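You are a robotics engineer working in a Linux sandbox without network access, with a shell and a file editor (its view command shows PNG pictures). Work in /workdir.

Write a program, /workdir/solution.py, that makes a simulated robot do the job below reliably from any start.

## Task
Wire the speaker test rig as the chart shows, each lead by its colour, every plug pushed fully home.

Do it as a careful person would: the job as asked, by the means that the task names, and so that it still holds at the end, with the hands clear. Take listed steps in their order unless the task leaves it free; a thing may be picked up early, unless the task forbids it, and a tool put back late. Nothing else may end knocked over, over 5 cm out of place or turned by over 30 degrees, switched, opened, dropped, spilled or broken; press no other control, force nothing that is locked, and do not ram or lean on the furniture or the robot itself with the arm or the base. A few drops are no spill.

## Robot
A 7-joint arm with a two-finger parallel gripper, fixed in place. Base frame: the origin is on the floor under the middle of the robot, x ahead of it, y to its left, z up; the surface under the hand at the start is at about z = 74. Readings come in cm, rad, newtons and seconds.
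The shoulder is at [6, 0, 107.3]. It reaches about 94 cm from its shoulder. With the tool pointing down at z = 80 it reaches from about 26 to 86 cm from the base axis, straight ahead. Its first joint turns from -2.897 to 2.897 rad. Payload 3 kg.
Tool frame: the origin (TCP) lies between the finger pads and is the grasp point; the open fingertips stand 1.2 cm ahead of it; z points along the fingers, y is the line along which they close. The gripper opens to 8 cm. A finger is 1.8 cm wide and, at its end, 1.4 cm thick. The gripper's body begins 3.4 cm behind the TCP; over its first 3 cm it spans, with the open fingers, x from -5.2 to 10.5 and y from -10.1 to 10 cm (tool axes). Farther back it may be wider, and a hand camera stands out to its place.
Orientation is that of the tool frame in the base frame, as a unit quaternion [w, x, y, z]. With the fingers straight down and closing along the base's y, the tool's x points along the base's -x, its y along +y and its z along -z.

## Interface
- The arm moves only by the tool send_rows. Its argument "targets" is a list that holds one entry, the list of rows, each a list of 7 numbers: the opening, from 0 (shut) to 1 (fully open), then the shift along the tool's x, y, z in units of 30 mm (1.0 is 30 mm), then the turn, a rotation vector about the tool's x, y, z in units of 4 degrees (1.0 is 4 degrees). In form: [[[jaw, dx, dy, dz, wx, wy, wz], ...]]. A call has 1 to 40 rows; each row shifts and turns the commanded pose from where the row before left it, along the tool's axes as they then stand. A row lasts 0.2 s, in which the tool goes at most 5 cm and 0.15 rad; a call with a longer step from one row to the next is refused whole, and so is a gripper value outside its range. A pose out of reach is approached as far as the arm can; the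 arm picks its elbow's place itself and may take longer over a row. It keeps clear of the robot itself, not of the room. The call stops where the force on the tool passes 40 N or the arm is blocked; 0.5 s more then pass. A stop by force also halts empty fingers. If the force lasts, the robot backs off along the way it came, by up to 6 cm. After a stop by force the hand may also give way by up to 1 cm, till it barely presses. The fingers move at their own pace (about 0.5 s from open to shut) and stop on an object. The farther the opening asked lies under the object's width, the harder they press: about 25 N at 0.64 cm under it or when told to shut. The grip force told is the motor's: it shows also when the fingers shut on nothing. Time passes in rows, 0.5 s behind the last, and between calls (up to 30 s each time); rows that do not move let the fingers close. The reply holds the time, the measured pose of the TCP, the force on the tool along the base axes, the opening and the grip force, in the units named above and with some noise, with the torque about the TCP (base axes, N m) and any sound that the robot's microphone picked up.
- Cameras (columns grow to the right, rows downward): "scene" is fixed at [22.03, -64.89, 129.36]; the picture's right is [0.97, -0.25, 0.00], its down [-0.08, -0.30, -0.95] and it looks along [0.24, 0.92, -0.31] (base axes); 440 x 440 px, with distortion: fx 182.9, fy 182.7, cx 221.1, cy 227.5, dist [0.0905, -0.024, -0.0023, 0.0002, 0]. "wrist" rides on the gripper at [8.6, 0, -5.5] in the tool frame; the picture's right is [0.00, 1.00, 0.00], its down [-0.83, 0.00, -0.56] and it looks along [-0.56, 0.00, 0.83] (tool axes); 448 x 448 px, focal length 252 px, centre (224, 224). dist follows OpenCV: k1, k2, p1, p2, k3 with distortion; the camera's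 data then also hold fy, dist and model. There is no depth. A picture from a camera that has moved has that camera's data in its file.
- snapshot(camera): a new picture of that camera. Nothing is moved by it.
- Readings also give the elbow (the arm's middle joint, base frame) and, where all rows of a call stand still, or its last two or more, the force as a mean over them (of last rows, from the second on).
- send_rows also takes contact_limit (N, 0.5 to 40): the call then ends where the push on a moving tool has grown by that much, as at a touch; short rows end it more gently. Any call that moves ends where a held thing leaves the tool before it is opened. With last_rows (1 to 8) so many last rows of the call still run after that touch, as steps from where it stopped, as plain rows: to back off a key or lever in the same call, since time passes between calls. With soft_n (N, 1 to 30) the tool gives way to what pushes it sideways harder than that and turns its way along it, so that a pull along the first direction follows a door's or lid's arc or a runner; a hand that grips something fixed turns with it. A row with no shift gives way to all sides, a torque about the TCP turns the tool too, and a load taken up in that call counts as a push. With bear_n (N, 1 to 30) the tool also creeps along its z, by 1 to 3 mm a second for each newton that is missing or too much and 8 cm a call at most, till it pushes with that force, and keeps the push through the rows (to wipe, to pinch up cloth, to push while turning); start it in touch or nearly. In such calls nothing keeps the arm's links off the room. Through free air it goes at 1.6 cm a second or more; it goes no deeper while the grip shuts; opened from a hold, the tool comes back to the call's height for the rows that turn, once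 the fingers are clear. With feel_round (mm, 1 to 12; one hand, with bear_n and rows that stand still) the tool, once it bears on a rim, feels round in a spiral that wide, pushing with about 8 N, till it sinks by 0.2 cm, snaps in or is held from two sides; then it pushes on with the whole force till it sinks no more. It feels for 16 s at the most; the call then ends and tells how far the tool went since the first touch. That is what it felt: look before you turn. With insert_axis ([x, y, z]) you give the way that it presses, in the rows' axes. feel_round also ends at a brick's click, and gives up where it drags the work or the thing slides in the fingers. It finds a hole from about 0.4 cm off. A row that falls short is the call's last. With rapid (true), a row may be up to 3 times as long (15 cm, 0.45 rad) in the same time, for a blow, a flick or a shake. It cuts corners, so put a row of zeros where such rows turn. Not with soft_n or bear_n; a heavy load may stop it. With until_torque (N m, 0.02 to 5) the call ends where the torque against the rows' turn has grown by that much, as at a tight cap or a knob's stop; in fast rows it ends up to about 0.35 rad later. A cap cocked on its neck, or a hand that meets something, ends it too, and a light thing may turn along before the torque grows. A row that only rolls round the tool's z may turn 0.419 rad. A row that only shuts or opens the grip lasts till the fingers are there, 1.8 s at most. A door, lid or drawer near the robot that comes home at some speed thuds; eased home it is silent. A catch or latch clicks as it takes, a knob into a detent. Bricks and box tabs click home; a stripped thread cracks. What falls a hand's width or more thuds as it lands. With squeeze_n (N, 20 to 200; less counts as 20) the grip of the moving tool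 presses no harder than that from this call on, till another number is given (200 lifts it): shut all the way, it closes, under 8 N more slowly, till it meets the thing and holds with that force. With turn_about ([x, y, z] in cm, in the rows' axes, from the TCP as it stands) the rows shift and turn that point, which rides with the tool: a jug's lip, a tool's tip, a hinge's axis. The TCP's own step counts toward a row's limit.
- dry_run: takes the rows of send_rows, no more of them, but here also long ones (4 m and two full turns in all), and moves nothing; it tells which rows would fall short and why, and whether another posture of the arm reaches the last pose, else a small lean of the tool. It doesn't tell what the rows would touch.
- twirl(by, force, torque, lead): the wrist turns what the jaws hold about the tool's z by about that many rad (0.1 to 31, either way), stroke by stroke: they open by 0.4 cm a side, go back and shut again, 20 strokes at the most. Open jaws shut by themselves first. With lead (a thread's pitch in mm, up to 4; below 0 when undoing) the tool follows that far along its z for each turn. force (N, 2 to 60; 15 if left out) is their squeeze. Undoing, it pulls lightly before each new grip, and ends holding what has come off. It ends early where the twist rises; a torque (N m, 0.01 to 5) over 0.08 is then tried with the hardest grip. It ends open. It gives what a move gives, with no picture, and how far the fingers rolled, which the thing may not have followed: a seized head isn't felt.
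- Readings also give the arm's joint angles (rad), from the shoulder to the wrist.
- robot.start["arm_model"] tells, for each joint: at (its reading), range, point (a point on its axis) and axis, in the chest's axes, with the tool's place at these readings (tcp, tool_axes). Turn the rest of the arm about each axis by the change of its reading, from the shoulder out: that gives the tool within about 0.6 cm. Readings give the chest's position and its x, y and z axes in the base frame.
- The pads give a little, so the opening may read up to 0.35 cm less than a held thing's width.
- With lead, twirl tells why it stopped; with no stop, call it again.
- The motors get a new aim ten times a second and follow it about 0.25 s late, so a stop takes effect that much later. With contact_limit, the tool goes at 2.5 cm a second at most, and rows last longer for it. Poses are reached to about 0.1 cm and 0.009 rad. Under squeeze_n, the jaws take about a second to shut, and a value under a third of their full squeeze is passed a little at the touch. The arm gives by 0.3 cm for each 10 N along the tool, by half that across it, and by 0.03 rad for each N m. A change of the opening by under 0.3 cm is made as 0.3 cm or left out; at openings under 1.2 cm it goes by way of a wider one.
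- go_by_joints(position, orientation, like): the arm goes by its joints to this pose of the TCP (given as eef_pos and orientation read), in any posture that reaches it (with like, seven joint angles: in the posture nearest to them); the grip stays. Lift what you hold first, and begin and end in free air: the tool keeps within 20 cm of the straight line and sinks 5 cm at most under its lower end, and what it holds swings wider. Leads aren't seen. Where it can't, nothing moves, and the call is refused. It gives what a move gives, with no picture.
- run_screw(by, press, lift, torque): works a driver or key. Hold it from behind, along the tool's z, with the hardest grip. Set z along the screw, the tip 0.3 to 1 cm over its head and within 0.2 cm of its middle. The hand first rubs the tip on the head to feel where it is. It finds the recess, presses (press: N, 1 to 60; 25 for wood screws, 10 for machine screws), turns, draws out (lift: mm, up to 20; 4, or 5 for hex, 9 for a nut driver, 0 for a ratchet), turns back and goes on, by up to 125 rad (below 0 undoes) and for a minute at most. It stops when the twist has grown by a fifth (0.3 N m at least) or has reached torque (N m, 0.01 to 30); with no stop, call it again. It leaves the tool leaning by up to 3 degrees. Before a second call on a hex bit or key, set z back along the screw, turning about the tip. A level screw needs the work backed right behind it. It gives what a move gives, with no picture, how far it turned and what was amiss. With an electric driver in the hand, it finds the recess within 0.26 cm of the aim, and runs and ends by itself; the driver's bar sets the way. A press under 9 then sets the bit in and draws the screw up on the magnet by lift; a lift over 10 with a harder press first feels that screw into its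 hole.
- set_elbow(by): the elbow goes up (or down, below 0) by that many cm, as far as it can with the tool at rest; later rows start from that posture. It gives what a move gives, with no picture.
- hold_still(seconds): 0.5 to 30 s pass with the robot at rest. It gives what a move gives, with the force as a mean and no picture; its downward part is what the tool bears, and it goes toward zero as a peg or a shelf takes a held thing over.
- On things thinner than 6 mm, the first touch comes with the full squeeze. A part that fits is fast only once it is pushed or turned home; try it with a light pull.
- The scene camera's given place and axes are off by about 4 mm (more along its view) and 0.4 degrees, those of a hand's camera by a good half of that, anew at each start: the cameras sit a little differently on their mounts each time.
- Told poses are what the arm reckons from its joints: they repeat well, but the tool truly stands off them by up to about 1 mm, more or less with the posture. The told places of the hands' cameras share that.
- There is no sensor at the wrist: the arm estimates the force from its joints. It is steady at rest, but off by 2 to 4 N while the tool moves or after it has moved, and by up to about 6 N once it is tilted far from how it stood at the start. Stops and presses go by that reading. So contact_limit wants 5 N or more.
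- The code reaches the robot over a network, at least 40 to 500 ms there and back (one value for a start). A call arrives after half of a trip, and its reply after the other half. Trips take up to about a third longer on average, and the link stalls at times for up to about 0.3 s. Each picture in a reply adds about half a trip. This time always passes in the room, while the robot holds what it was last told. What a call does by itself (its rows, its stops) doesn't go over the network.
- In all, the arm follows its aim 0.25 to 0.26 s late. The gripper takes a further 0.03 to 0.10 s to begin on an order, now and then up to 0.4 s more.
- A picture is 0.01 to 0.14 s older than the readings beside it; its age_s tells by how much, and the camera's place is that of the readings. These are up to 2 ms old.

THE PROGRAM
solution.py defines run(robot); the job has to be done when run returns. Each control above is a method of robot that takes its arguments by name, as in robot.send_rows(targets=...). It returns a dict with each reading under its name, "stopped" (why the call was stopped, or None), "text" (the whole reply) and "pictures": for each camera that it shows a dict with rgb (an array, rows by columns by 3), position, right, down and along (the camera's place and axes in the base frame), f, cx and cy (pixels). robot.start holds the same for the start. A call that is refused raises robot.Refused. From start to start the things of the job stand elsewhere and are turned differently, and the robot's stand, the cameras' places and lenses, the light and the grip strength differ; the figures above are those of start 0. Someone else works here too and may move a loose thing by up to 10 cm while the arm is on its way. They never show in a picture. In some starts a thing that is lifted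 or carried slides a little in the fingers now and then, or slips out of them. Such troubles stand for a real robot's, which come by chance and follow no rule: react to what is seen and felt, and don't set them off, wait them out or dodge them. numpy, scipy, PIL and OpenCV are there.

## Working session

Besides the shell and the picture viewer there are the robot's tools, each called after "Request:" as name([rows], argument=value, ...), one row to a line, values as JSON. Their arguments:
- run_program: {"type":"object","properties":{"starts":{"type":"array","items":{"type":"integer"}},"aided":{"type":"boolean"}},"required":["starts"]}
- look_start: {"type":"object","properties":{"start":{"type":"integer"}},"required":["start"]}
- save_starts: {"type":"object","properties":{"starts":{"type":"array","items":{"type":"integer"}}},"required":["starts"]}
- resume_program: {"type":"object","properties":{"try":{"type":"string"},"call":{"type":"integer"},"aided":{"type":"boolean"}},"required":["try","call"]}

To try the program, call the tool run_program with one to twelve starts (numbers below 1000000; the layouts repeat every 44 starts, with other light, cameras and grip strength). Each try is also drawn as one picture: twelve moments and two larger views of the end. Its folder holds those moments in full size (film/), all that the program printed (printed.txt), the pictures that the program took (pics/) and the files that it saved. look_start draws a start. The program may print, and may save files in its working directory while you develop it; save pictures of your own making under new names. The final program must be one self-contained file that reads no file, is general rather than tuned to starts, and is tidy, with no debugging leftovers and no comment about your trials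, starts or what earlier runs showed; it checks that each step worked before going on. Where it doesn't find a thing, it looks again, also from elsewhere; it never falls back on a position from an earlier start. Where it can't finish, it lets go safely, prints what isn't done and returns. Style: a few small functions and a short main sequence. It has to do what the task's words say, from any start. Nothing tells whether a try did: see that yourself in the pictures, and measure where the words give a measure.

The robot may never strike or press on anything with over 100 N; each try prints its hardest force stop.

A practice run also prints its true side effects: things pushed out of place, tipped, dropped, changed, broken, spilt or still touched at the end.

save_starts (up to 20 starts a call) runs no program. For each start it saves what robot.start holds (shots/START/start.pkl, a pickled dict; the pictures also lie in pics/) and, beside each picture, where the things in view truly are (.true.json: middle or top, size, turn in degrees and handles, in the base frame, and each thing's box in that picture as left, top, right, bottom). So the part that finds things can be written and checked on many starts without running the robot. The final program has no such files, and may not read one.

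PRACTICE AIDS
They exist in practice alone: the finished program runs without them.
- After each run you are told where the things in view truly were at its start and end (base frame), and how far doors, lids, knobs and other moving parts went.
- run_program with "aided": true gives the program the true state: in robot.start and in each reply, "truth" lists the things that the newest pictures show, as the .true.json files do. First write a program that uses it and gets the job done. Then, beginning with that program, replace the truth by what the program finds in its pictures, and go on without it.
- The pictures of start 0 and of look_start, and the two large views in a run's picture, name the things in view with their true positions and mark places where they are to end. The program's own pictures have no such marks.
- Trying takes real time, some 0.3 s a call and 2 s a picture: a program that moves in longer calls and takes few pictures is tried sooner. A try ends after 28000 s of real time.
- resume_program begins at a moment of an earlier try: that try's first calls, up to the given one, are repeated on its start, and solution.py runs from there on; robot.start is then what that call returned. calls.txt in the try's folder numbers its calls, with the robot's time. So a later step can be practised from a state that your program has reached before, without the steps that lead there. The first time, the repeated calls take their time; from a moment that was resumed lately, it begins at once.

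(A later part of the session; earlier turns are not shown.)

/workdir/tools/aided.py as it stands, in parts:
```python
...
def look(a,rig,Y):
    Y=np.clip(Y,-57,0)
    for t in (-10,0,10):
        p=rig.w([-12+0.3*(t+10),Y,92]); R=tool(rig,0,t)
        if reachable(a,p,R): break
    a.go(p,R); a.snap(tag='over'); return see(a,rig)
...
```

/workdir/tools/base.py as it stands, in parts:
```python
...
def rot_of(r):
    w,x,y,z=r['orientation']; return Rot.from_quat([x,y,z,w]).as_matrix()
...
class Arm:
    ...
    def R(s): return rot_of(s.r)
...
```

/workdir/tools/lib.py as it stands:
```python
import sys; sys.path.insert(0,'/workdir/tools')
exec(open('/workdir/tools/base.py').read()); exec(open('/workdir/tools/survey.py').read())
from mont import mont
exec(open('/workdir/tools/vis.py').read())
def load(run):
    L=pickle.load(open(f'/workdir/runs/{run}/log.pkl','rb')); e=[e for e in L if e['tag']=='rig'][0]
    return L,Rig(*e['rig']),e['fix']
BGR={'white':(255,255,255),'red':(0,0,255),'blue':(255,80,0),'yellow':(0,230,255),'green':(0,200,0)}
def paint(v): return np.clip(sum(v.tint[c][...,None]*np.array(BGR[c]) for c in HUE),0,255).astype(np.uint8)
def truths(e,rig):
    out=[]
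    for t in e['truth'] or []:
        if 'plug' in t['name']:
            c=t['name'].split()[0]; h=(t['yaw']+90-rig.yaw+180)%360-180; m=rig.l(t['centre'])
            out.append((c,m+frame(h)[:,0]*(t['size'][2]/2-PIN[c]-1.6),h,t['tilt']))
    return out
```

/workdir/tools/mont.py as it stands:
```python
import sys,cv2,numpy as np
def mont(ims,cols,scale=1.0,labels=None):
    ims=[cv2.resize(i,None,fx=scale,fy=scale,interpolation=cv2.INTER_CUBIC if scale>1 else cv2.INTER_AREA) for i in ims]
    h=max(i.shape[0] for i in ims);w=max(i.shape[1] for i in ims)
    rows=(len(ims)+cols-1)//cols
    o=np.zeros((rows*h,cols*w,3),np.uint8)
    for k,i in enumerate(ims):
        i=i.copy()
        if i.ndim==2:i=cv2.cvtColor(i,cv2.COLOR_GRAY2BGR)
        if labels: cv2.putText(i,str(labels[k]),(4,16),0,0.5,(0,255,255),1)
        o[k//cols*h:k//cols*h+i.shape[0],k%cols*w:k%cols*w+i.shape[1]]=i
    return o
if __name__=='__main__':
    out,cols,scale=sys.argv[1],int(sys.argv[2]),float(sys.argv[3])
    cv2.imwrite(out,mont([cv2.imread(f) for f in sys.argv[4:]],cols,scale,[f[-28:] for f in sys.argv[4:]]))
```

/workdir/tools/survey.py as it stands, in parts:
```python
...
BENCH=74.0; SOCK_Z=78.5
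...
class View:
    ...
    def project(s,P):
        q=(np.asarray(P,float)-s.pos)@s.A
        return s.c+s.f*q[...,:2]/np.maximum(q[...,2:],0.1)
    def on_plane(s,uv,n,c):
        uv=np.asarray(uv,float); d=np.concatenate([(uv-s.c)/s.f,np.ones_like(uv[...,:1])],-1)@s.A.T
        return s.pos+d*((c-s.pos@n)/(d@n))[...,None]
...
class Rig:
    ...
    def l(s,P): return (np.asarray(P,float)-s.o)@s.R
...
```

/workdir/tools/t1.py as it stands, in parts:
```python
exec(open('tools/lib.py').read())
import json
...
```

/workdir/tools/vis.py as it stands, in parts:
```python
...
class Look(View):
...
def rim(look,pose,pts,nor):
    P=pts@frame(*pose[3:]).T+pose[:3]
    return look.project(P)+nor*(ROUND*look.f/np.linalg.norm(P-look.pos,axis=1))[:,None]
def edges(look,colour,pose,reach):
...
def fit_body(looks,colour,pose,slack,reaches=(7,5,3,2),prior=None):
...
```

View /workdir/v/a.png

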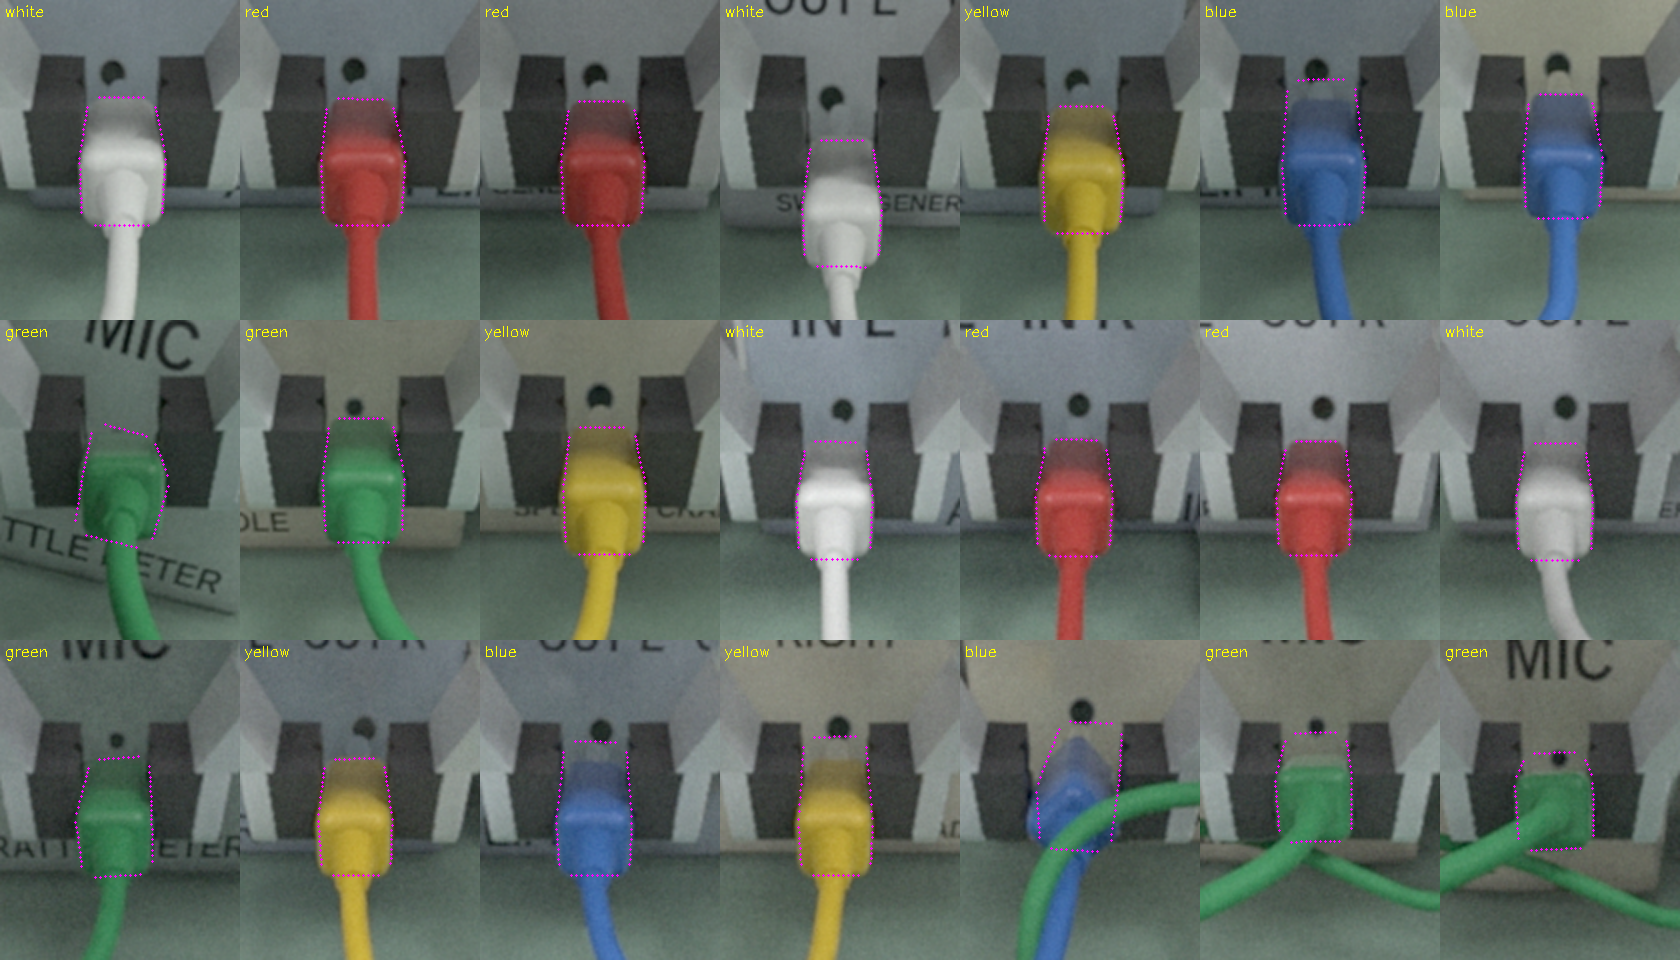

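```bash
cd /workdir && cat > /tmp/h2.py <<'E'
exec(open('tools/lib.py').read())
np.set_printoptions(suppress=True,linewidth=200)
for gam in (0,1,2.2):
  for run in ('010_start31','010_start9'):
    L,rig,fix=load(run); R={}
    for e in L:
        if e['tag'] not in('above','around','shut','pre'): continue
        v=Look(e['pic'],fix,rig); tcp=rig.l(e['r']['eef_pos'])
        if gam:
            f=(cv2.GaussianBlur(v.rgb.astype(np.float32),(0,0),0.6)/110)**gam/gam; v.feat=f
        if e['tag']=='above': tcp=tcp-[0,0,4.5]
        c,m,h,tilt=min(truths(e,rig),key=lambda t:np.linalg.norm(t[1]-tcp))
        if np.linalg.norm(m-tcp)>3 or tilt!=90 or e['r']['opening']>1.6 and e['tag'] in('shut','pre'): continue
        pose,q=fit_body([v],c,np.array([*m,h,0,0]),np.array([.003,.4,.1,3,1,3.]) if abs(h)<15 else np.array([.03,.03,.1,3,1,3.]),reaches=(4,3,2))
        if abs(h)>=15: continue
        p,n,E,w=edges(v,c,pose,2); r=((E-rim(v,pose,p,n))*n).sum(1)
        side=np.abs(n[:,0])>0.8; rear=side&(p[:,0]<-1.39); top=side&~rear
        g=lambda k: np.average(r[k],weights=w[k]+1e-6) if k.any() else 0
        R.setdefault(e['tag'],[]).append([g(rear),g(top),g(n[:,1]>0.8),g(n[:,1]<-0.8),pose[2]-m[2]])
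    for t,r in R.items(): print(gam,run,t,np.mean(r,0).round(2),np.std(r,0).round(2))
E
python3 /tmp/h2.py
cat > /tmp/m.py <<'E'
exec(open('tools/lib.py').read())
L,rig,fix=load('010_start31')
ims=[]
for tag,k in (('around',1),('around',4),('pre',1),('pre',4)):
    e=[e for e in L if e['tag']==tag][k]; im=e['pic']['rgb'][265:365,189:259][::-1,::-1,::-1]
    ims.append(np.clip((im/255.)**0.8*275,0,255).astype(np.uint8))
cv2.imwrite('v/a.png',mont(ims,4,5.5))
E
python3 /tmp/m.py
```

```text
0 010_start31 above [ 0.12  0.24  0.05  1.19 -0.02] [0.4  0.24 0.18 0.41 0.04]
0 010_start31 around [0.44 0.   0.15 0.21 0.05] [0.38 0.24 0.09 0.18 0.02]
0 010_start31 shut [0.84 0.5  0.24 0.32 0.08] [0.13 0.13 0.21 0.22 0.03]
0 010_start31 pre [0.47 0.38 0.08 0.3  0.04] [0.38 0.19 0.18 0.36 0.04]
0 010_start9 pre [ 0.82  0.56  0.28  0.56 -0.04] [0.16 0.1  0.44 0.19 0.02]
0 010_start9 above [ 0.18 -0.01 -0.11  1.38 -0.05] [0.52 0.47 0.1  0.3  0.05]
0 010_start9 around [ 0.69  0.22  0.27  0.63 -0.03] [0.3  0.48 0.31 0.5  0.05]
0 010_start9 shut [ 0.77  0.49  0.3   0.81 -0.02] [0.25 0.22 0.3  0.16 0.05]
1 010_start31 above [ 0.37  0.04 -0.02  1.07 -0.02] [0.17 0.06 0.11 0.32 0.06]
1 010_start31 around [ 0.76 -0.03  0.06  0.27  0.06] [0.08 0.11 0.12 0.36 0.01]
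1 010_start31 shut [ 0.91  0.02  0.61 -0.15  0.07] [0.06 0.1  0.76 0.43 0.04]
1 010_start31 pre [0.78 0.06 0.32 0.16 0.04] [0.21 0.32 0.37 0.31 0.04]
1 010_start9 pre [ 0.86  0.02  0.39  0.67 -0.03] [0.13 0.2  0.51 0.25 0.02]
1 010_start9 above [ 0.11 -0.03 -0.13  1.28 -0.06] [0.37 0.14 0.07 0.14 0.03]
1 010_start9 around [ 0.86  0.33  0.25  0.65 -0.02] [0.06 0.13 0.41 0.38 0.04]
1 010_start9 shut [ 0.97 -0.1   0.1   0.92 -0.01] [0.01 0.14 0.09 0.43 0.03]
2.2 010_start31 above [ 0.09 -0.37  0.04  0.55 -0.05] [0.13 0.09 0.09 0.43 0.06]
2.2 010_start31 around [ 0.48 -0.12  0.7  -0.81  0.03] [0.1  0.07 0.49 0.38 0.02]
2.2 010_start31 shut [ 0.51 -0.34  0.1  -0.86  0.04] [0.15 0.2  0.15 0.28 0.04]
2.2 010_start31 pre [ 0.59 -0.42  0.58 -0.31  0.02] [0.13 0.32 0.67 0.38 0.04]
2.2 010_start9 pre [ 0.59 -0.44  0.3   0.43 -0.02] [0.06 0.15 0.31 0.2  0.02]
2.2 010_start9 above [ 0.09 -0.23 -0.03  0.8  -0.08] [0.09 0.06 0.06 0.29 0.03]
2.2 010_start9 around [ 0.61 -0.04 -0.02  0.04 -0.  ] [0.1  0.09 0.04 0.17 0.03]
2.2 010_start9 shut [ 0.59 -0.41  0.02  0.45 -0.  ] [0.09 0.11 0.14 0.57 0.03]
```

View /workdir/v/a.png

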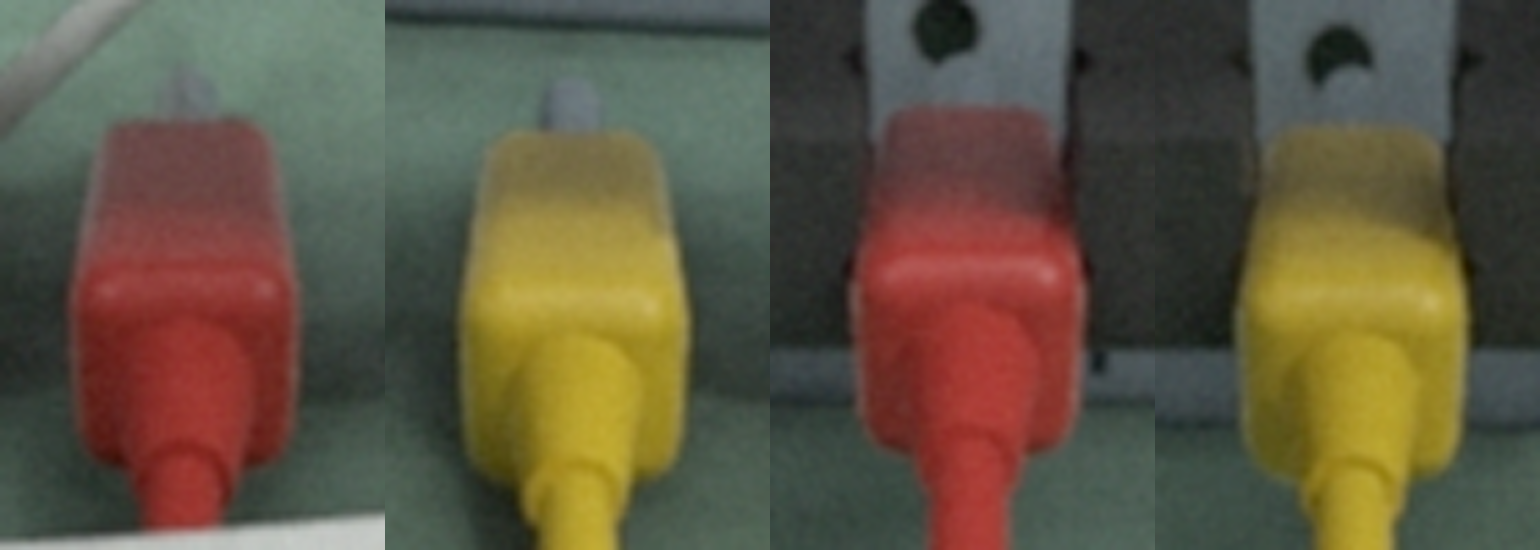

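```bash
cd /workdir && cat > tools/vis.py <<'E'
import copy
HUE={'white':(0.2,0.11),'red':(1.3,0.03),'blue':(-0.32,0.68),'yellow':(0.37,-1.08),'green':(-0.62,-0.38)}
PIN={c:3.0 for c in HUE}; PIN['green']=1.4
UP=np.array([0,0,1.])
def ramp(x,a,b): return np.clip((x-a)/(b-a),0,1)
def frame(h,pitch=0.0,roll=0.0): return Rot.from_euler('ZYX',[h,-pitch,roll],degrees=True).as_matrix()
class Look(View):
    def __init__(s,pic,fix,rig):
        super().__init__(pic,fix); s.pos=rig.l(s.pos); s.A=rig.R.T@s.A
        uv=np.stack(np.meshgrid(np.arange(448.),np.arange(448.)),-1); G=s.on_plane(uv,UP,BENCH)
        s.mat=(G[...,0]>-33)&(G[...,0]<0)&(G[...,1]>-71)&(G[...,1]<8.5)&(uv[...,1]<285)
        soft=cv2.GaussianBlur(s.rgb.astype(np.float32),(0,0),0.7)+6
        s.rel=soft/np.median(soft[s.mat],0); d=np.log(s.rel)
        ch=d[...,[0,2]]-d[...,1:2]; lum=d[...,0]*0.5+d[...,2]*0.5
        s.tint={}
        s.free=((G[...,0]<0)&(G[...,1]>-73)&(G[...,1]<10)&((uv[...,1]<283)|(np.abs(uv[...,0]-224)<75)&(uv[...,1]<420))).astype(np.float32)
        for c,h in HUE.items():
            h=np.array(h); k=ch@h/(h@h); off=np.abs(ch@[-h[1],h[0]])/(h@h)
            if c=='white':
                local=cv2.resize(cv2.medianBlur(np.clip(lum[::4,::4]*60+128,0,255).astype(np.uint8),21),(448,448)).astype(np.float32)/60-128/60
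                t=ramp(k,0.3,0.7)*ramp(k,2.0,1.5)*ramp(off,0.8,0.5)*ramp(lum-local,0.1,0.4)
            else: t=ramp(k-1.2*off,0.25,0.6)
            s.tint[c]=t.astype(np.float32)
    def sees(s,P):
        u,v=s.project(P); return 12<u<436 and 12<v<420 and s.free[int(v),int(u)]>0
    def seen_from(s,p,R):
        o=copy.copy(s); o.pos=(s.pos-p)@R; o.A=R.T@s.A; return o
CORNERS=np.array([(x,y*w,z*w) for x,w in((-1.4,.53),(1.42,.48)) for y in(-1,1) for z in(-1,1)]); ROUND=0.2
NEUTRAL=np.exp([0.2,0,0.11])
def pick(img,uv):
    uv=uv.astype(np.float32); flat=uv.reshape(-1,uv.shape[-2],2)
    return cv2.remap(img,flat[...,0],flat[...,1],cv2.INTER_LINEAR).reshape(uv.shape[:-1]+img.shape[2:])
def outline(look,pose):
    """Points of the inner box that lie on the body's outline, with outward picture normals."""
    uv=look.project(CORNERS@frame(*pose[3:]).T+pose[:3]); hull=cv2.convexHull(uv.astype(np.float32),returnPoints=False)[:,0]
    pts=[];nor=[]
    for i,j in zip(hull,np.roll(hull,-1)):
        d=uv[j]-uv[i]; L=np.hypot(*d); n=np.array([d[1],-d[0]])/L; n*=np.sign(n@(uv[i]-uv.mean(0)))
        k=int(min(12,round(L/2)))
        for t in (np.arange(k)+.5)/max(k,1): pts.append(CORNERS[i]+t*(CORNERS[j]-CORNERS[i])); nor.append(n)
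    return np.array(pts),np.array(nor)
def rim(look,pose,pts,nor):
    P=pts@frame(*pose[3:]).T+pose[:3]
    return look.project(P)+nor*(ROUND*look.f/np.linalg.norm(P-look.pos,axis=1))[:,None]
def edges(look,colour,pose,reach):
    pts,nor=outline(look,pose); at=rim(look,pose,pts,nor)
    s=np.arange(-reach-2,reach+2.1,0.5); uv=at[:,None]+s[None,:,None]*nor[:,None]
    side=(nor@[[0,1],[-1,0]])[:,None]
    col=sum(pick(look.rel,uv+k*side) for k in(-1.5,0,1.5))/3/NEUTRAL; t=pick(look.tint[colour],uv)
    step=col[:,2:-6]-col[:,6:-2]; s=s[4:-4]; grey=step.mean(2); tone=step-grey[...,None]
    if colour=='white': g=np.sqrt(4*(tone**2).sum(2)+0.25*grey**2); strong=g
    else:
        h=np.array([HUE[colour][0]-0.2,0,HUE[colour][1]-0.11]); h-=h.mean(); h/=np.linalg.norm(h)
        g=np.sqrt((tone**2).sum(2)+0.1*grey**2)
        lc=np.log(col+1e-3); strong=np.clip((lc[:,:-8]-lc[:,8:])@h,0,None)*g/(g.max(1,keepdims=True)+1e-6)*0.6
    sc=np.sqrt(strong)*(0.5+np.maximum(t[:,:-8]-t[:,8:],0))*(1-t[:,8:]*0.8)*np.exp(-0.25*(s/reach)**2)
    k=sc.argmax(1); i=np.arange(len(k)); near=np.abs(np.arange(len(s))-k[:,None])<=3
    w=np.maximum(g-0.6*(g*near).max(1,keepdims=True),0)*near+1e-9*near
    off=(w*s).sum(1)/w.sum(1)
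    inside=(at>3).all(1)&(at<444).all(1)
    return pts,nor,at+off[:,None]*nor,ramp(sc[i,k],0.06,0.16)*inside
def fit_body(looks,colour,pose,slack,reaches=(7,5,3,2),prior=None):
    pose=np.array(pose,float); prior=pose.copy() if prior is None else prior
    for reach in reaches:
        found=[edges(l,colour,pose,reach) for l in looks]; w=np.concatenate([f[3] for f in found])
        def gaps(q): return np.concatenate([((rim(l,q,p,n)-e)*n).sum(1) for l,(p,n,e,_) in zip(looks,found)])
        r=gaps(pose); step=np.diag([.01,.01,.01,.2,.2,.2]); J=np.stack([(gaps(pose+d)-r)/d.sum() for d in step],1)
        for _ in range(3):
            W=w/(1+(r/(0.4*reach))**2)**2
            pose-=np.linalg.solve(J.T@(W[:,None]*J)+np.diag(slack**-2.),J.T@(W*r)+(pose-prior)*slack**-2.)
            r=gaps(pose)
    return pose,float(np.mean(w*np.exp(-(r/1.2)**2)))
BENCH_GRID=np.stack(np.meshgrid(np.arange(-36,0,.15),np.arange(-73,11,.15),[74.7],indexing='ij'),-1)[:,:,0]
MARKS=np.array([(x,y,0,w) for x,y,w in [(x,y,1/12) for x in(-1.2,-.4,.4,1.2) for y in(-.45,0,.45)]+[(x,0,.5/4) for x in(-2.1,-2.6,-3.1,-3.6)]+[(x,0,-.7/3) for x in(2.7,3.1,3.5)]+[(x,y,-.6/8) for x in(-3,-1,1,2.6) for y in(-1.5,1.5)]])
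def spot(look,colour):
    t=look.tint[colour]*look.free; m=pick(t,look.project(BENCH_GRID))*(((BENCH_GRID-look.pos)@look.A[:,2])>2)
    core=cv2.GaussianBlur(cv2.erode(m.astype(np.float32),cv2.getStructuringElement(cv2.MORPH_ELLIPSE,(7,7))),(0,0),4)
    out=[]; heads=np.arange(-180,180,10.); shift=np.array([(x,y,0) for x in np.arange(-.9,1,.3) for y in np.arange(-.9,1,.3)])
    marks=np.stack([MARKS[:,:3]@frame(h).T for h in heads])
    for c in BENCH_GRID[(core==cv2.dilate(core,np.ones((13,13))))&(core>0.12)]:
        sc=pick(t,look.project(c+shift[:,None,None]+marks))@MARKS[:,3]; i,j=np.unravel_index(sc.argmax(),sc.shape)
        if sc[i,j]>0.85: out.append((sc[i,j],np.array([*(c+shift[i]),heads[j],0,0])))
    return out
LOOSE=np.array([2,2,.3,30,6,12.])
def find_plugs(looks,colour):
    found=[]
    for sc,pose in sorted([c for l in looks for c in spot(l,colour)],key=lambda c:-c[0]):
        if any(np.linalg.norm(pose[:2]-f[0][:2])<1.2 for f in found): continue
        seen=[l for l in looks if l.sees(pose[:3])]
        if not seen: continue
        pose,q=fit_body(seen,colour,pose,LOOSE)
        if all(np.linalg.norm(pose[:2]-f[0][:2])>1.2 for f in found): found.append((pose,q,sc,len(seen)))
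    return found
FLIP=np.diag([-1.,1,-1])
HELD=np.array([.4,.4,.4,.4,6,.6])
def fit_held(look,colour,guess):
    best=None
    for dx,dz,dp in [(0,0,0)]+[(x,z,p) for x,z in((0,0),(0,.3),(0,-.3),(.6,.3),(-.6,-.3),(.4,.6),(-.4,-.6)) for p in(-14,-7,0,7,14)]:
        pose,q=fit_body([look],colour,guess+[dx,0,dz,0,dp,0],HELD,(6,3,2))
        sc=q-0.004*abs(pose[4]-guess[4])
        if best is None or sc>best[0]: best=(sc,pose,q)
    return best[1:]
E
python3 /tmp/d.py
cat > /tmp/h.py <<'E'
exec(open('tools/lib.py').read())
np.set_printoptions(suppress=True,linewidth=200)
def draw(v,pose,z=4,col=(255,0,255),box=(164,235,284,395)):
    im=np.clip((v.rgb[box[1]:box[3],box[0]:box[2],::-1]/255.)**0.7*255,0,255).astype(np.uint8); im=cv2.resize(im,None,fx=z,fy=z,interpolation=cv2.INTER_CUBIC)
    p,n=outline(v,pose)
    for q in rim(v,pose,p,n): cv2.circle(im,tuple(((q-box[:2]+.5)*z).astype(int)),1,col,-1)
    return im[::-1,::-1]
ims=[];lab=[]
for run in ('010_start31','010_start9'):
    L,rig,fix=load(run); R={}
    for e in L:
        if e['tag'] not in('shut','lift','pre'): continue
        v=Look(e['pic'],fix,rig); tcp=rig.l(e['r']['eef_pos']); H=rig.R.T@rot_of(e['r'])@FLIP; v=v.seen_from(tcp,H)
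        c,m,h,tilt=min(truths(e,rig),key=lambda t:np.linalg.norm(t[1]-tcp))
        if np.linalg.norm(m-tcp)>3: continue
        ax=H.T@frame(h)[:,0]; mh=H.T@(m-tcp); p0=np.degrees(np.arcsin(ax[2]))
        t0=time.time(); pose,q=fit_held(v,c,np.array([*(mh+[0.15,0.05,0.1]),0,p0+2,0])); t0=time.time()-t0
        tip=pose[:3]+frame(*pose[3:])[:,0]*(1.6+PIN[c]); tt=mh+ax*(1.6+PIN[c]); F=frame(0,p0)
        ray=(tt-v.pos); ray/=np.linalg.norm(ray); perp=np.array([-ray[2],0,ray[0]])
        row=[*(F.T@(pose[:3]-mh)),pose[3],pose[4]-p0,pose[5],q,*(F.T@(tip-tt))[1:],(tip-tt)@perp]
        R.setdefault(e['tag'],[]).append((c,tilt,row))
        if e['tag']=='pre': ims.append(draw(v,pose,2)); lab.append(c)
    for tag in('shut','pre'):
        print(run,tag,t0)
        for c,t,row in R[tag]: print('  %-7s'%c,t,np.round(row,2))
cv2.imwrite('v/a.png',mont(ims,7,1,lab))
E
python3 /tmp/h.py
```

```text
bad 3 white [ -0.06  -0.43  -0.09   0.08   0.1  -24.62   0.61   1.49] 2 90
bad 6 white [-1.000e-02 -4.400e-01 -8.000e-02 -1.700e-01 -2.200e-01 -2.653e+01
  7.800e-01  1.500e+00] 1 90
false 8 green [ -5.2 -47.2  74.7 141.5  -0.9  -1.3] [0.5  1.26 1.  ]
bad 11 yellow [ -0.     0.17  -0.03 -17.43  -0.32  22.23   0.64   1.01] 1 90
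010_start31 64 0.206548277537028
[[-2.700e-01 -4.400e-01 -3.700e-01 -1.743e+01 -1.470e+00 -2.843e+01
   6.100e-01  1.010e+00]
 [-2.000e-01 -3.300e-01 -2.300e-01 -1.460e+00 -6.800e-01 -1.179e+01
   6.500e-01  1.430e+00]
 [-7.000e-02 -1.600e-01 -0.000e+00  1.000e-01  5.500e-01 -2.720e+00
   7.900e-01  1.500e+00]
 [ 2.000e-02  3.000e-02  1.800e-01  1.460e+00  2.100e+00  1.031e+01
   8.600e-01  1.500e+00]
 [ 1.400e-01  1.700e-01  2.400e-01  2.650e+00  2.720e+00  2.223e+01
   8.900e-01  1.500e+00]]
bad 11 blue [-0.13  0.01 -0.11  0.87  0.69 -2.77  0.76  1.22] 2 85
bad 12 blue [-0.27  0.19  0.   -0.57 -1.68  4.1   0.83  1.13] 2 84
bad 13 green [-0.12  0.3  -0.04  3.96 -3.26  8.63  0.83  1.5 ] 2 77
bad 14 green [-0.13  0.11 -0.52  2.85 -1.13  8.16  0.64  1.5 ] 2 73
010_start9 66 0.19756715638296946
[[-3.100e-01 -1.000e-01 -5.200e-01 -1.710e+00 -3.260e+00 -1.589e+01
   6.400e-01  1.130e+00]
 [-2.900e-01  1.000e-02 -1.000e-01 -8.400e-01 -1.620e+00 -1.214e+01
   7.400e-01  1.400e+00]
 [-2.100e-01  1.200e-01  3.000e-02  1.000e-01  5.200e-01 -4.200e-01
   8.300e-01  1.500e+00]
 [-1.100e-01  2.200e-01  1.300e-01  1.680e+00  2.440e+00  8.020e+00
   8.700e-01  1.500e+00]
 [-6.000e-02  3.400e-01  1.800e-01  3.960e+00  3.450e+00  1.846e+01
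   8.800e-01  1.500e+00]]
010_start31 shut 0.1371293067932129
  white   90 [-0.02 -0.16  0.05  0.06  4.85  0.    0.73 -0.17  0.44  0.41]
  red     90 [ 0.06 -0.16  0.02 -0.11  1.9   0.01  0.78 -0.15  0.17  0.18]
  red     90 [ 0.18 -0.12  0.02  0.19  2.13 -0.05  0.83 -0.12  0.19  0.23]
  white   90 [ 0.14 -0.13  0.02 -0.09  2.04  0.09  0.8  -0.13  0.18  0.22]
  yellow  91 [ 0.18 -0.2   0.   -0.15  2.91  0.16  0.8  -0.12  0.23  0.27]
  blue    90 [ 0.11 -0.18 -0.    0.01  2.52  0.05  0.77 -0.19  0.2   0.22]
  blue    92 [ 0.09 -0.14 -0.01  0.15  3.34  0.1   0.71 -0.18  0.26  0.27]
  green   90 [ 0.53 -0.15 -0.24 -0.03 -8.85  0.15  0.78 -0.15 -0.7  -0.61]
  green   90 [ 0.15 -0.22  0.01  0.03  2.29  0.06  0.68 -0.25  0.13  0.16]
  yellow  90 [ 0.12 -0.14  0.05 -0.03  2.84 -0.04  0.79 -0.12  0.28  0.3 ]
010_start31 pre 0.1371293067932129
  white   90 [-0.1  -0.16 -0.01  0.02  4.93  0.06  0.76 -0.19  0.39  0.35]
  red     90 [ 0.18 -0.16  0.03 -0.1   1.9   0.07  0.83 -0.19  0.18  0.22]
  red     90 [ 0.18 -0.16 -0.04  0.01  1.02  0.03  0.81 -0.17  0.04  0.08]
  white   93 [ 0.1  -0.19  0.01 -0.06  5.48  0.06  0.66 -0.17  0.45  0.45]
  yellow  91 [ 0.27 -0.23 -0.04 -0.13  2.4   0.1   0.85 -0.25  0.15  0.21]
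  blue    90 [ 0.2  -0.16 -0.08  0.11  2.08  0.02  0.8  -0.15  0.08  0.13]
  blue    92 [ 0.27 -0.19 -0.06  0.08  4.    0.11  0.8  -0.25  0.26  0.32]
  green   90 [ 0.21 -0.19 -0.2   0.02 -9.31 -0.05  0.77 -0.18 -0.69 -0.65]
  green   90 [ 0.29 -0.2   0.01  0.09  1.57 -0.03  0.75 -0.22  0.09  0.17]
  yellow  90 [ 0.25 -0.21 -0.03  0.14  1.56 -0.18  0.86 -0.2   0.09  0.16]
010_start9 shut 0.13850140571594238
  white   90 [ 0.09  0.14  0.03  0.02  1.32 -0.03  0.78  0.14  0.13  0.15]
  red     90 [ 0.03  0.1  -0.05 -0.05  1.3   0.    0.82  0.08  0.05  0.06]
  red     90 [ 0.23  0.16 -0.06  0.08  1.03 -0.04  0.83  0.17  0.03  0.09]
  white   90 [0.01 0.18 0.01 0.04 2.14 0.04 0.73 0.17 0.18 0.18]
  green   90 [ -0.15   0.16  -0.3    0.12 -11.93  -0.02   0.74   0.16  -0.92  -0.94]
  yellow  91 [ 0.11  0.21 -0.02 -0.2   2.38  0.05  0.76  0.3   0.17  0.19]
  blue    89 [ 0.29  0.16 -0.06 -0.17  0.29  0.2   0.85  0.16 -0.04  0.05]
  yellow  90 [-0.1   0.11  0.02 -0.19  0.76  0.08  0.76  0.09  0.08  0.05]
  blue    91 [-0.33  0.14  0.29  0.02 -5.41 -0.04  0.39  0.17 -0.14 -0.23]
  green   77 [  0.35  -0.15   0.02   0.06 -14.06  -0.19   0.69  -0.16  -0.71  -0.61]
  green   73 [  0.07   0.14   0.01  -0.01 -10.23  -0.12   0.73   0.14  -0.52  -0.5 ]
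010_start9 pre 0.13850140571594238
  white   90 [-0.    0.13  0.    0.02  1.54 -0.01  0.74  0.12  0.13  0.12]
  red     90 [ 0.03  0.1  -0.05 -0.19  0.55  0.12  0.84  0.1  -0.    0.01]
  red     90 [ 0.06  0.09 -0.05 -0.07  2.02  0.03  0.84  0.1   0.11  0.12]
  white   90 [-0.05  0.08 -0.01  0.01  2.26  0.02  0.72  0.1   0.17  0.15]
  green   90 [ 0.11  0.15 -0.06 -0.09  2.09 -0.05  0.78  0.14  0.05  0.08]
  yellow  91 [ 0.04  0.13 -0.05 -0.12  1.37 -0.01  0.84  0.15  0.06  0.07]
  blue    89 [ 0.06  0.08 -0.07 -0.1   1.2   0.13  0.8   0.05  0.03  0.04]
  yellow  90 [ 0.05  0.18 -0.08 -0.11  1.36 -0.04  0.83  0.17  0.03  0.04]
  blue    91 [-0.12  0.13  0.1  -0.05  1.87  0.01  0.33  0.14  0.25  0.21]
  green   77 [  0.15   0.16  -0.14   0.03 -17.08  -0.13   0.84   0.2   -1.02  -0.98]
  green   73 [  0.06   0.15   0.09   0.03 -12.4   -0.13   0.81   0.13  -0.55  -0.54]
```

```bash
cd /workdir && cat > /tmp/m.py <<'E'
exec(open('tools/lib.py').read())
ims=[];ims2=[]
for run,ks in (('010_start31',[('shut',7),('pre',7),('shut',8),('shut',0),('pre',0)]),('010_start9',[('shut',4),('shut',9),('pre',3)])):
  L,rig,fix=load(run)
  for tag,k in ks:
    e=[e for e in L if e['tag']==tag][k]; im=e['pic']['rgb'][255:375,194:254][::-1,::-1,::-1]
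    ims.append(np.clip((im/255.)**0.8*300,0,255).astype(np.uint8))
    v=Look(e['pic'],fix,rig); d=np.log(v.rel/NEUTRAL); d=d-d.mean(2,keepdims=True)
    ims2.append(np.clip(128+d*420,0,255).astype(np.uint8)[255:375,194:254][::-1,::-1,::-1])
cv2.imwrite('v/a.png',mont(ims+ims2,8,3.4))
E
python3 /tmp/m.py
```

```text
(no output)
```

View /workdir/v/a.png

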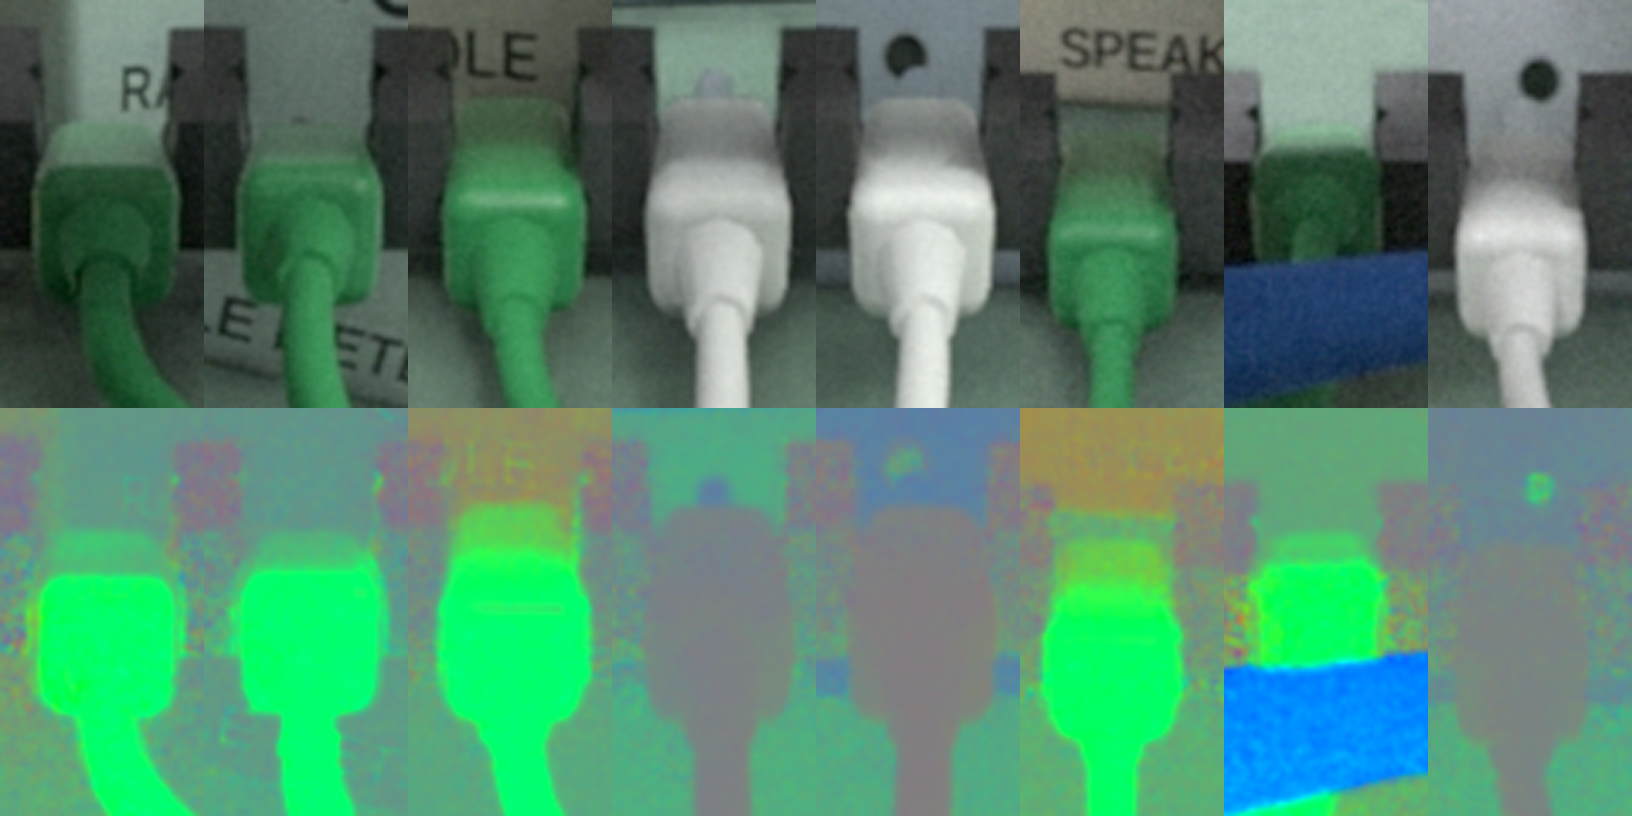

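```bash
cd /workdir && python3 - <<'E'
s=open('/workdir/tools/vis.py').read()
s=s.replace("CORNERS=np.array([(x,y*w,z*w) for x,w in((-1.4,.53),(1.42,.48)) for y in(-1,1) for z in(-1,1)])","CORNERS=np.array([(x,y*w,z*h) for x,w,h in((-1.4,.52,.52),(1.42,.48,.53)) for y in(-1,1) for z in(-1,1)])")
s+='''
def pitched(pose,pitch):
    """The pose turned to another pitch about the middle of the body's rear face."""
    new=pose.copy(); new[4]=pitch; new[:3]+=1.5*(frame(*new[3:])-frame(*pose[3:]))[:,0]; return new
def front_pitch(look,pose,level):
    pitches=level+np.arange(30,-24,-0.5); across=np.linspace(-.48,.48,17)
    edge=np.stack([np.full(17,1.48),across,np.full(17,0.72)],1)
    uv=np.stack([look.project(edge@frame(*q[3:]).T+q[:3]) for q in (pitched(pose,p) for p in pitches)])
    col=pick(look.rel,uv); grey=col.mean(2); lit=ramp(grey/np.median(grey[:24]),0.7,0.85)
    lit=cv2.erode(lit,np.ones((5,3)))+0.02
    row=np.log((col*lit[...,None]).sum(1)); tone=row-row.mean(1,keepdims=True)
    step=np.array([np.linalg.norm(tone[i+1:i+5].mean(0)-tone[i-5:i-1].mean(0)) for i in range(5,len(tone)-5)])
    peaks=[i for i in range(len(step)) if step[i]>0.016 and step[i]==step[max(0,i-4):i+5].max()]
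    return [(pitches[5+i]+0.25-level,round(float(step[i]),3)) for i in peaks],step
'''
open('/workdir/tools/vis.py','w').write(s)
s=open('/tmp/h.py').read()
s=s.replace("R.setdefault(e['tag'],[]).append((c,tilt,row))","R.setdefault(e['tag'],[]).append((c,tilt,row,front_pitch(v,pose,p0)))")
s=s.replace("for tag in('shut','pre')","for tag in('pre',)").replace("for c,t,row in R[tag]: print('  %-7s'%c,t,np.round(row,2))","for c,t,row,fp in R[tag]: print('  %-7s'%c,t,np.round(row,2)[[0,2,4,6]],[(round(float(a),1),b) for a,b in fp[0]],fp[1][:20].max().round(3))")
open('/tmp/h.py','w').write(s)
E
python3 /tmp/h.py
```

```text
010_start31 pre 0.1456148624420166
  white   90 [-0.22 -0.01  3.99  0.77] [(3.2, 0.084)] 0.006
  red     90 [0.09 0.05 0.24 0.81] [(-0.8, 0.378), (-14.3, 0.172), (-19.2, 0.148)] 0.006
  red     90 [ 0.17 -0.06 -0.37  0.81] [(-1.2, 0.311), (-6.7, 0.025), (-15.2, 0.167), (-20.2, 0.162)] 0.005
  white   93 [-0.01  0.04  3.13  0.66] [(2.2, 0.044)] 0.008
  yellow  91 [ 0.17 -0.02  0.98  0.85] [(-0.2, 0.405), (-12.3, 0.154), (-20.2, 0.131)] 0.008
  blue    90 [ 0.1  -0.07  0.51  0.8 ] [(-0.2, 0.17), (-12.3, 0.113), (-19.2, 0.106)] 0.008
  blue    92 [ 0.16 -0.04  2.48  0.79] [(1.2, 0.295), (-7.2, 0.016), (-13.8, 0.101), (-18.8, 0.156)] 0.007
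  green   90 [  0.1   -0.2  -10.48   0.76] [(-2.2, 0.07), (-10.7, 0.221), (-16.7, 0.121)] 0.006
  green   90 [0.2  0.01 0.44 0.74] [(-0.7, 0.168), (-12.2, 0.11), (-18.8, 0.098)] 0.004
  yellow  90 [ 0.15 -0.02  0.07  0.86] [(-0.8, 0.313), (-11.8, 0.159), (-20.2, 0.094)] 0.01
010_start9 pre 0.1295609474182129
  white   90 [-0.09  0.01  0.04  0.74] [(-0.8, 0.072)] 0.008
  red     90 [-0.08 -0.02 -0.29  0.83] [(-0.8, 0.315), (-13.8, 0.168), (-20.8, 0.111)] 0.009
  red     90 [-0.05 -0.03  0.4   0.84] [(-0.8, 0.273), (-13.8, 0.154), (-20.2, 0.144)] 0.006
  white   90 [-0.15  0.01  0.6   0.71] [(-0.2, 0.04)] 0.009
  green   90 [-0.   -0.03  0.4   0.78] [(-0.2, 0.144), (-14.2, 0.088), (-20.2, 0.059)] 0.007
  yellow  91 [-0.04 -0.02  1.63  0.84] [(0.8, 0.36), (-13.2, 0.14)] 0.012
  blue    89 [-0.05 -0.05 -0.47  0.8 ] [(-1.3, 0.176), (-13.8, 0.113), (-20.8, 0.101)] 0.008
  yellow  90 [-0.05 -0.07 -0.24  0.83] [(-1.2, 0.269), (-13.8, 0.139), (-20.8, 0.091)] 0.008
  blue    91 [-0.14  0.09  0.29  0.32] [(-5.8, 0.118), (-14.8, 0.123), (-19.2, 0.109)] 0.009
  green   77 [  0.02  -0.11 -17.88   0.83] [(-19.2, 0.316)] 0.004
  green   73 [ -0.07   0.1  -13.87   0.82] [(27.8, 0.016), (-15.2, 0.377)] 0.016
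```

```bash
cd /workdir && cat > /tmp/m.py <<'E'
exec(open('tools/lib.py').read())
ims=[]
for run in ('010_start31','010_start9'):
  L,rig,fix=load(run); e=[e for e in L if e['tag']=='chart'][0]; v=Look(e['pic'],fix,rig)
  ims.append(cv2.resize(e['pic']['rgb'][::-1,::-1,::-1],None,fx=1.7,fy=1.7,interpolation=cv2.INTER_CUBIC))
  print(v.pos,v.A[:,2])
cv2.imwrite('v/a.png',mont(ims,2,1))
E
python3 /tmp/m.py
```

```text
[-14.73024429 -31.05207571 104.69823444] [ 0.96040109 -0.0033817  -0.27852027]
[-15.77147837 -30.84890635 104.69451688] [ 0.96198693 -0.00332165 -0.27319936]
numpy/_core/fromnumeric.py:3860: RuntimeWarning: Mean of empty slice.
  return _methods._mean(a, axis=axis, dtype=dtype,
numpy/_core/_methods.py:136: RuntimeWarning: invalid value encountered in divide
  ret = um.true_divide(
<string>:20: RuntimeWarning: invalid value encountered in cast
```

View /workdir/v/a.png

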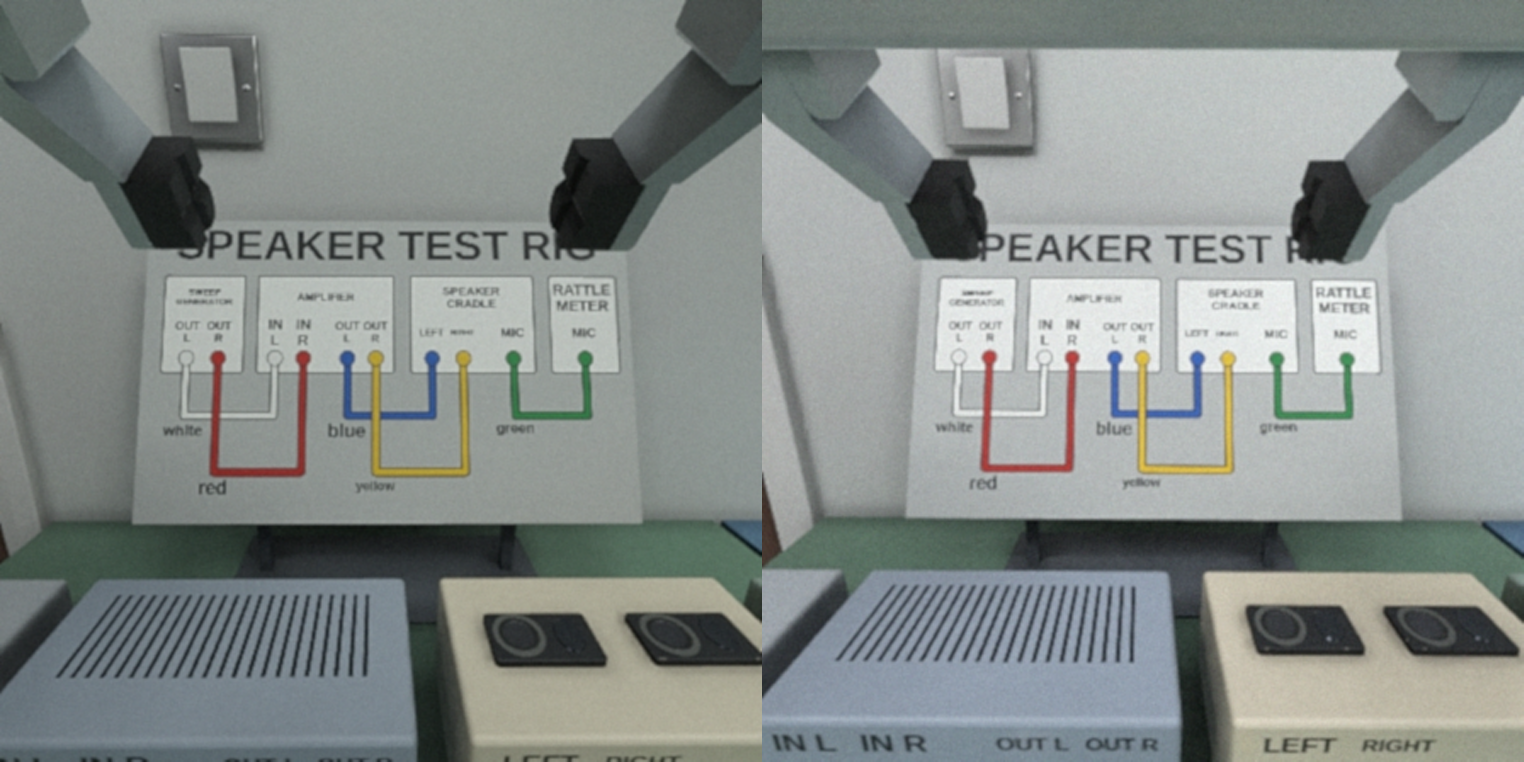

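```bash
cd /workdir && grep -h "push\|feel" runs/010_start31/printed.txt | head -24; python3 - <<'E'
import pickle
L=pickle.load(open('/workdir/runs/010_start31/log.pkl','rb'))
e=[e for e in L if e['tag']=='pushed'][0]; print(e['r'].keys()); print(e['r']['text'])
print({k:(v if k!='rgb' else 0) for k,v in e['pic'].items()})
E
head -c 1500 runs/010_start31/calls.txt; ls runs/010_start31
```

```text
  feel [1.97 0.17 0.04] [0.65, 0.68, 0.04] stopped in row 3: it sank and bears again, or is held from t
  push [-0.01  0.14  0.02] [-32.5  -0.1   6.4] None
  feel [2.88 0.08 0.01] [1.21, 1.2, 0.07] stopped in row 3: it sank and bears again, or is held from t
  push [-0.03  0.1  -0.03] [-31.2   0.3   6.2] None
  feel [1.94 0.08 0.07] [0.61, 0.57, 0.02] stopped in row 3: it sank and bears again, or is held from t
  push [-0.03  0.15  0.03] [-36.6  -1.8   6.9] None
  feel [ 1.94  0.13 -0.  ] [0.76, 0.8, 0.21] stopped in row 3: it sank and bears again, or is held from t
  push [ 0.18  0.2  -0.06] [-29.3  -0.    5.5] None
  feel [1.92 0.19 0.06] [0.55, 0.55, 0.05] stopped in row 3: it sank and bears again, or is held from t
  push [-0.03  0.21  0.01] [-34.3   5.    7.7] None
  feel [1.98 0.06 0.07] [0.63, 0.59, 0.07] stopped in row 3: it sank and bears again, or is held from t
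  push [0.01 0.09 0.07] [-31.1   2.6   5.8] None
  feel [2.02 0.1  0.05] [0.69, 0.73, 0.15] stopped in row 3: it sank and bears again, or is held from t
  push [ 0.07  0.12 -0.04] [-30.9   5.1   5.3] None
  feel [1.03 0.12 0.05] [0.47, 0.48, 0.08] stopped in row 3: it sank and bears again, or is held from t
  push [0.06 0.05 0.01] [-33.9  11.6   4.1] None
  feel [1.   0.13 0.02] [0.43, 0.44, 0.06] stopped in row 3: it sank and bears again, or is held from t
  push [ 0.08  0.18 -0.01] [-33.7   8.4   6.2] None
  feel [1.97 0.12 0.04] [1.19, 1.22, 0.04] stopped in row 3: it sank and bears again, or is held from t
  push [0.02 0.17 0.04] [-33.2   7.2   7. ] None
dict_keys(['stopped', 'text', 'time_s', 'eef_pos', 'orientation', 'contact_force', 'mean force', 'wrist_torque', 'opening', 'grasp_force', 'joint angles', 'elbow', "joints allow a turn about the tool's z of", 'chest position', 'chest axes', 'truth'])
time_s: 51.1
eef_pos: [56.57, 45.23, 79.45]
orientation: [0.115, -0.38, 0.916, 0.05]
contact_force: [-23.0, -23.0, 6.4]
mean force: [-23.05, -23.01, 6.4]
wrist_torque: [0.16, -0.13, -0.21]
opening: 1.3
grasp_force: 34.7
joint angles: [0.342, 0.778, 0.375, 1.833, -0.597, 0.375, 0.335]
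elbow: [30.98, 12.08, 124.41]
joints allow a turn about the tool's z of: [2.793, -4.189]
chest position: [-0.04, -0.06, 107.3]
chest axes: [[1.0, 0.0, 0.0007], [0.0, 1.0, 0.0006], [-0.0007, -0.0006, 1.0]]
{'position': array([49.82, 38.34, 82.69]), 'right': array([-0.7064,  0.7078,  0.0036]), 'down': array([0.4705, 0.4659, 0.7494]), 'along': array([ 0.5287,  0.531 , -0.6622]), 'f': 251.8, 'cx': 224.0, 'cy': 224.0, 'age_s': 0.102, 'rgb': 0}
1 2.8 s send_rows
2 2.8 s snapshot
3 5.1 s send_rows
4 5.2 s snapshot
5 7.2 s send_rows
6 7.3 s snapshot
7 9.2 s send_rows
8 9.3 s snapshot
9 10.8 s send_rows
10 10.8 s snapshot
11 12.8 s send_rows
12 13.0 s snapshot
13 15.2 s send_rows
14 15.3 s snapshot
15 15.5 s dry_run
16 17.4 s send_rows
17 17.6 s snapshot
18 17.7 s dry_run
19 19.5 s send_rows
20 19.6 s snapshot
21 19.8 s dry_run
22 21.6 s send_rows
23 21.7 s snapshot
24 21.9 s dry_run
25 22.7 s send_rows
26 22.8 s snapshot
27 23.0 s dry_run
28 24.2 s send_rows
29 24.3 s snapshot
30 24.4 s dry_run
31 26.0 s send_rows
32 26.8 s send_rows
33 26.9 s snapshot
34 29.3 s send_rows
35 29.4 s snapshot
36 30.6 s send_rows
37 30.8 s snapshot
38 34.2 s send_rows
39 34.3 s snapshot
40 38.2 s send_rows
41 40.2 s send_rows
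42 40.3 s snapshot
43 41.7 s send_rows
44 41.8 s snapshot
45 47.3 s send_rows
46 49.9 s send_rows
47 51.1 s send_rows
48 51.2 s snapshot
49 52.1 s send_rows
50 52.9 s send_rows
51 54.3 s send_rows
52 54.4 s snapshot
53 56.0 s send_rows
54 56.1 s dry_run
55 57.5 s send_rows
56 57.6 s snapshot
57 57.7 s dry_run
58 59.0 s send_rows
59 59.0 s snapshot
60 59.2 s dry_run
61 60.7 s send_rows
62 61.5 s send_rows
63 61.6 s snapshot
64 64.1 s send_rows
65 64.2 s snapshot
66 65.5 s send_rows
67 65.5 s snapshot
68 69.0 s send_rows
69 69.1 s snapshot
70 75.8 s send_rows
71 77.8 s send_rows
72 77.9 s snapshot
73 79.4 s send_rows
74 79.5 s snapshot
75 86.5 s send_rows
76 88.3 s send_rows
77 89.5 s send_rows
78 89.6 s snapshot
79 9calls.txt
film
film.png
log.pkl
pics
printed.txt
solution.py
```

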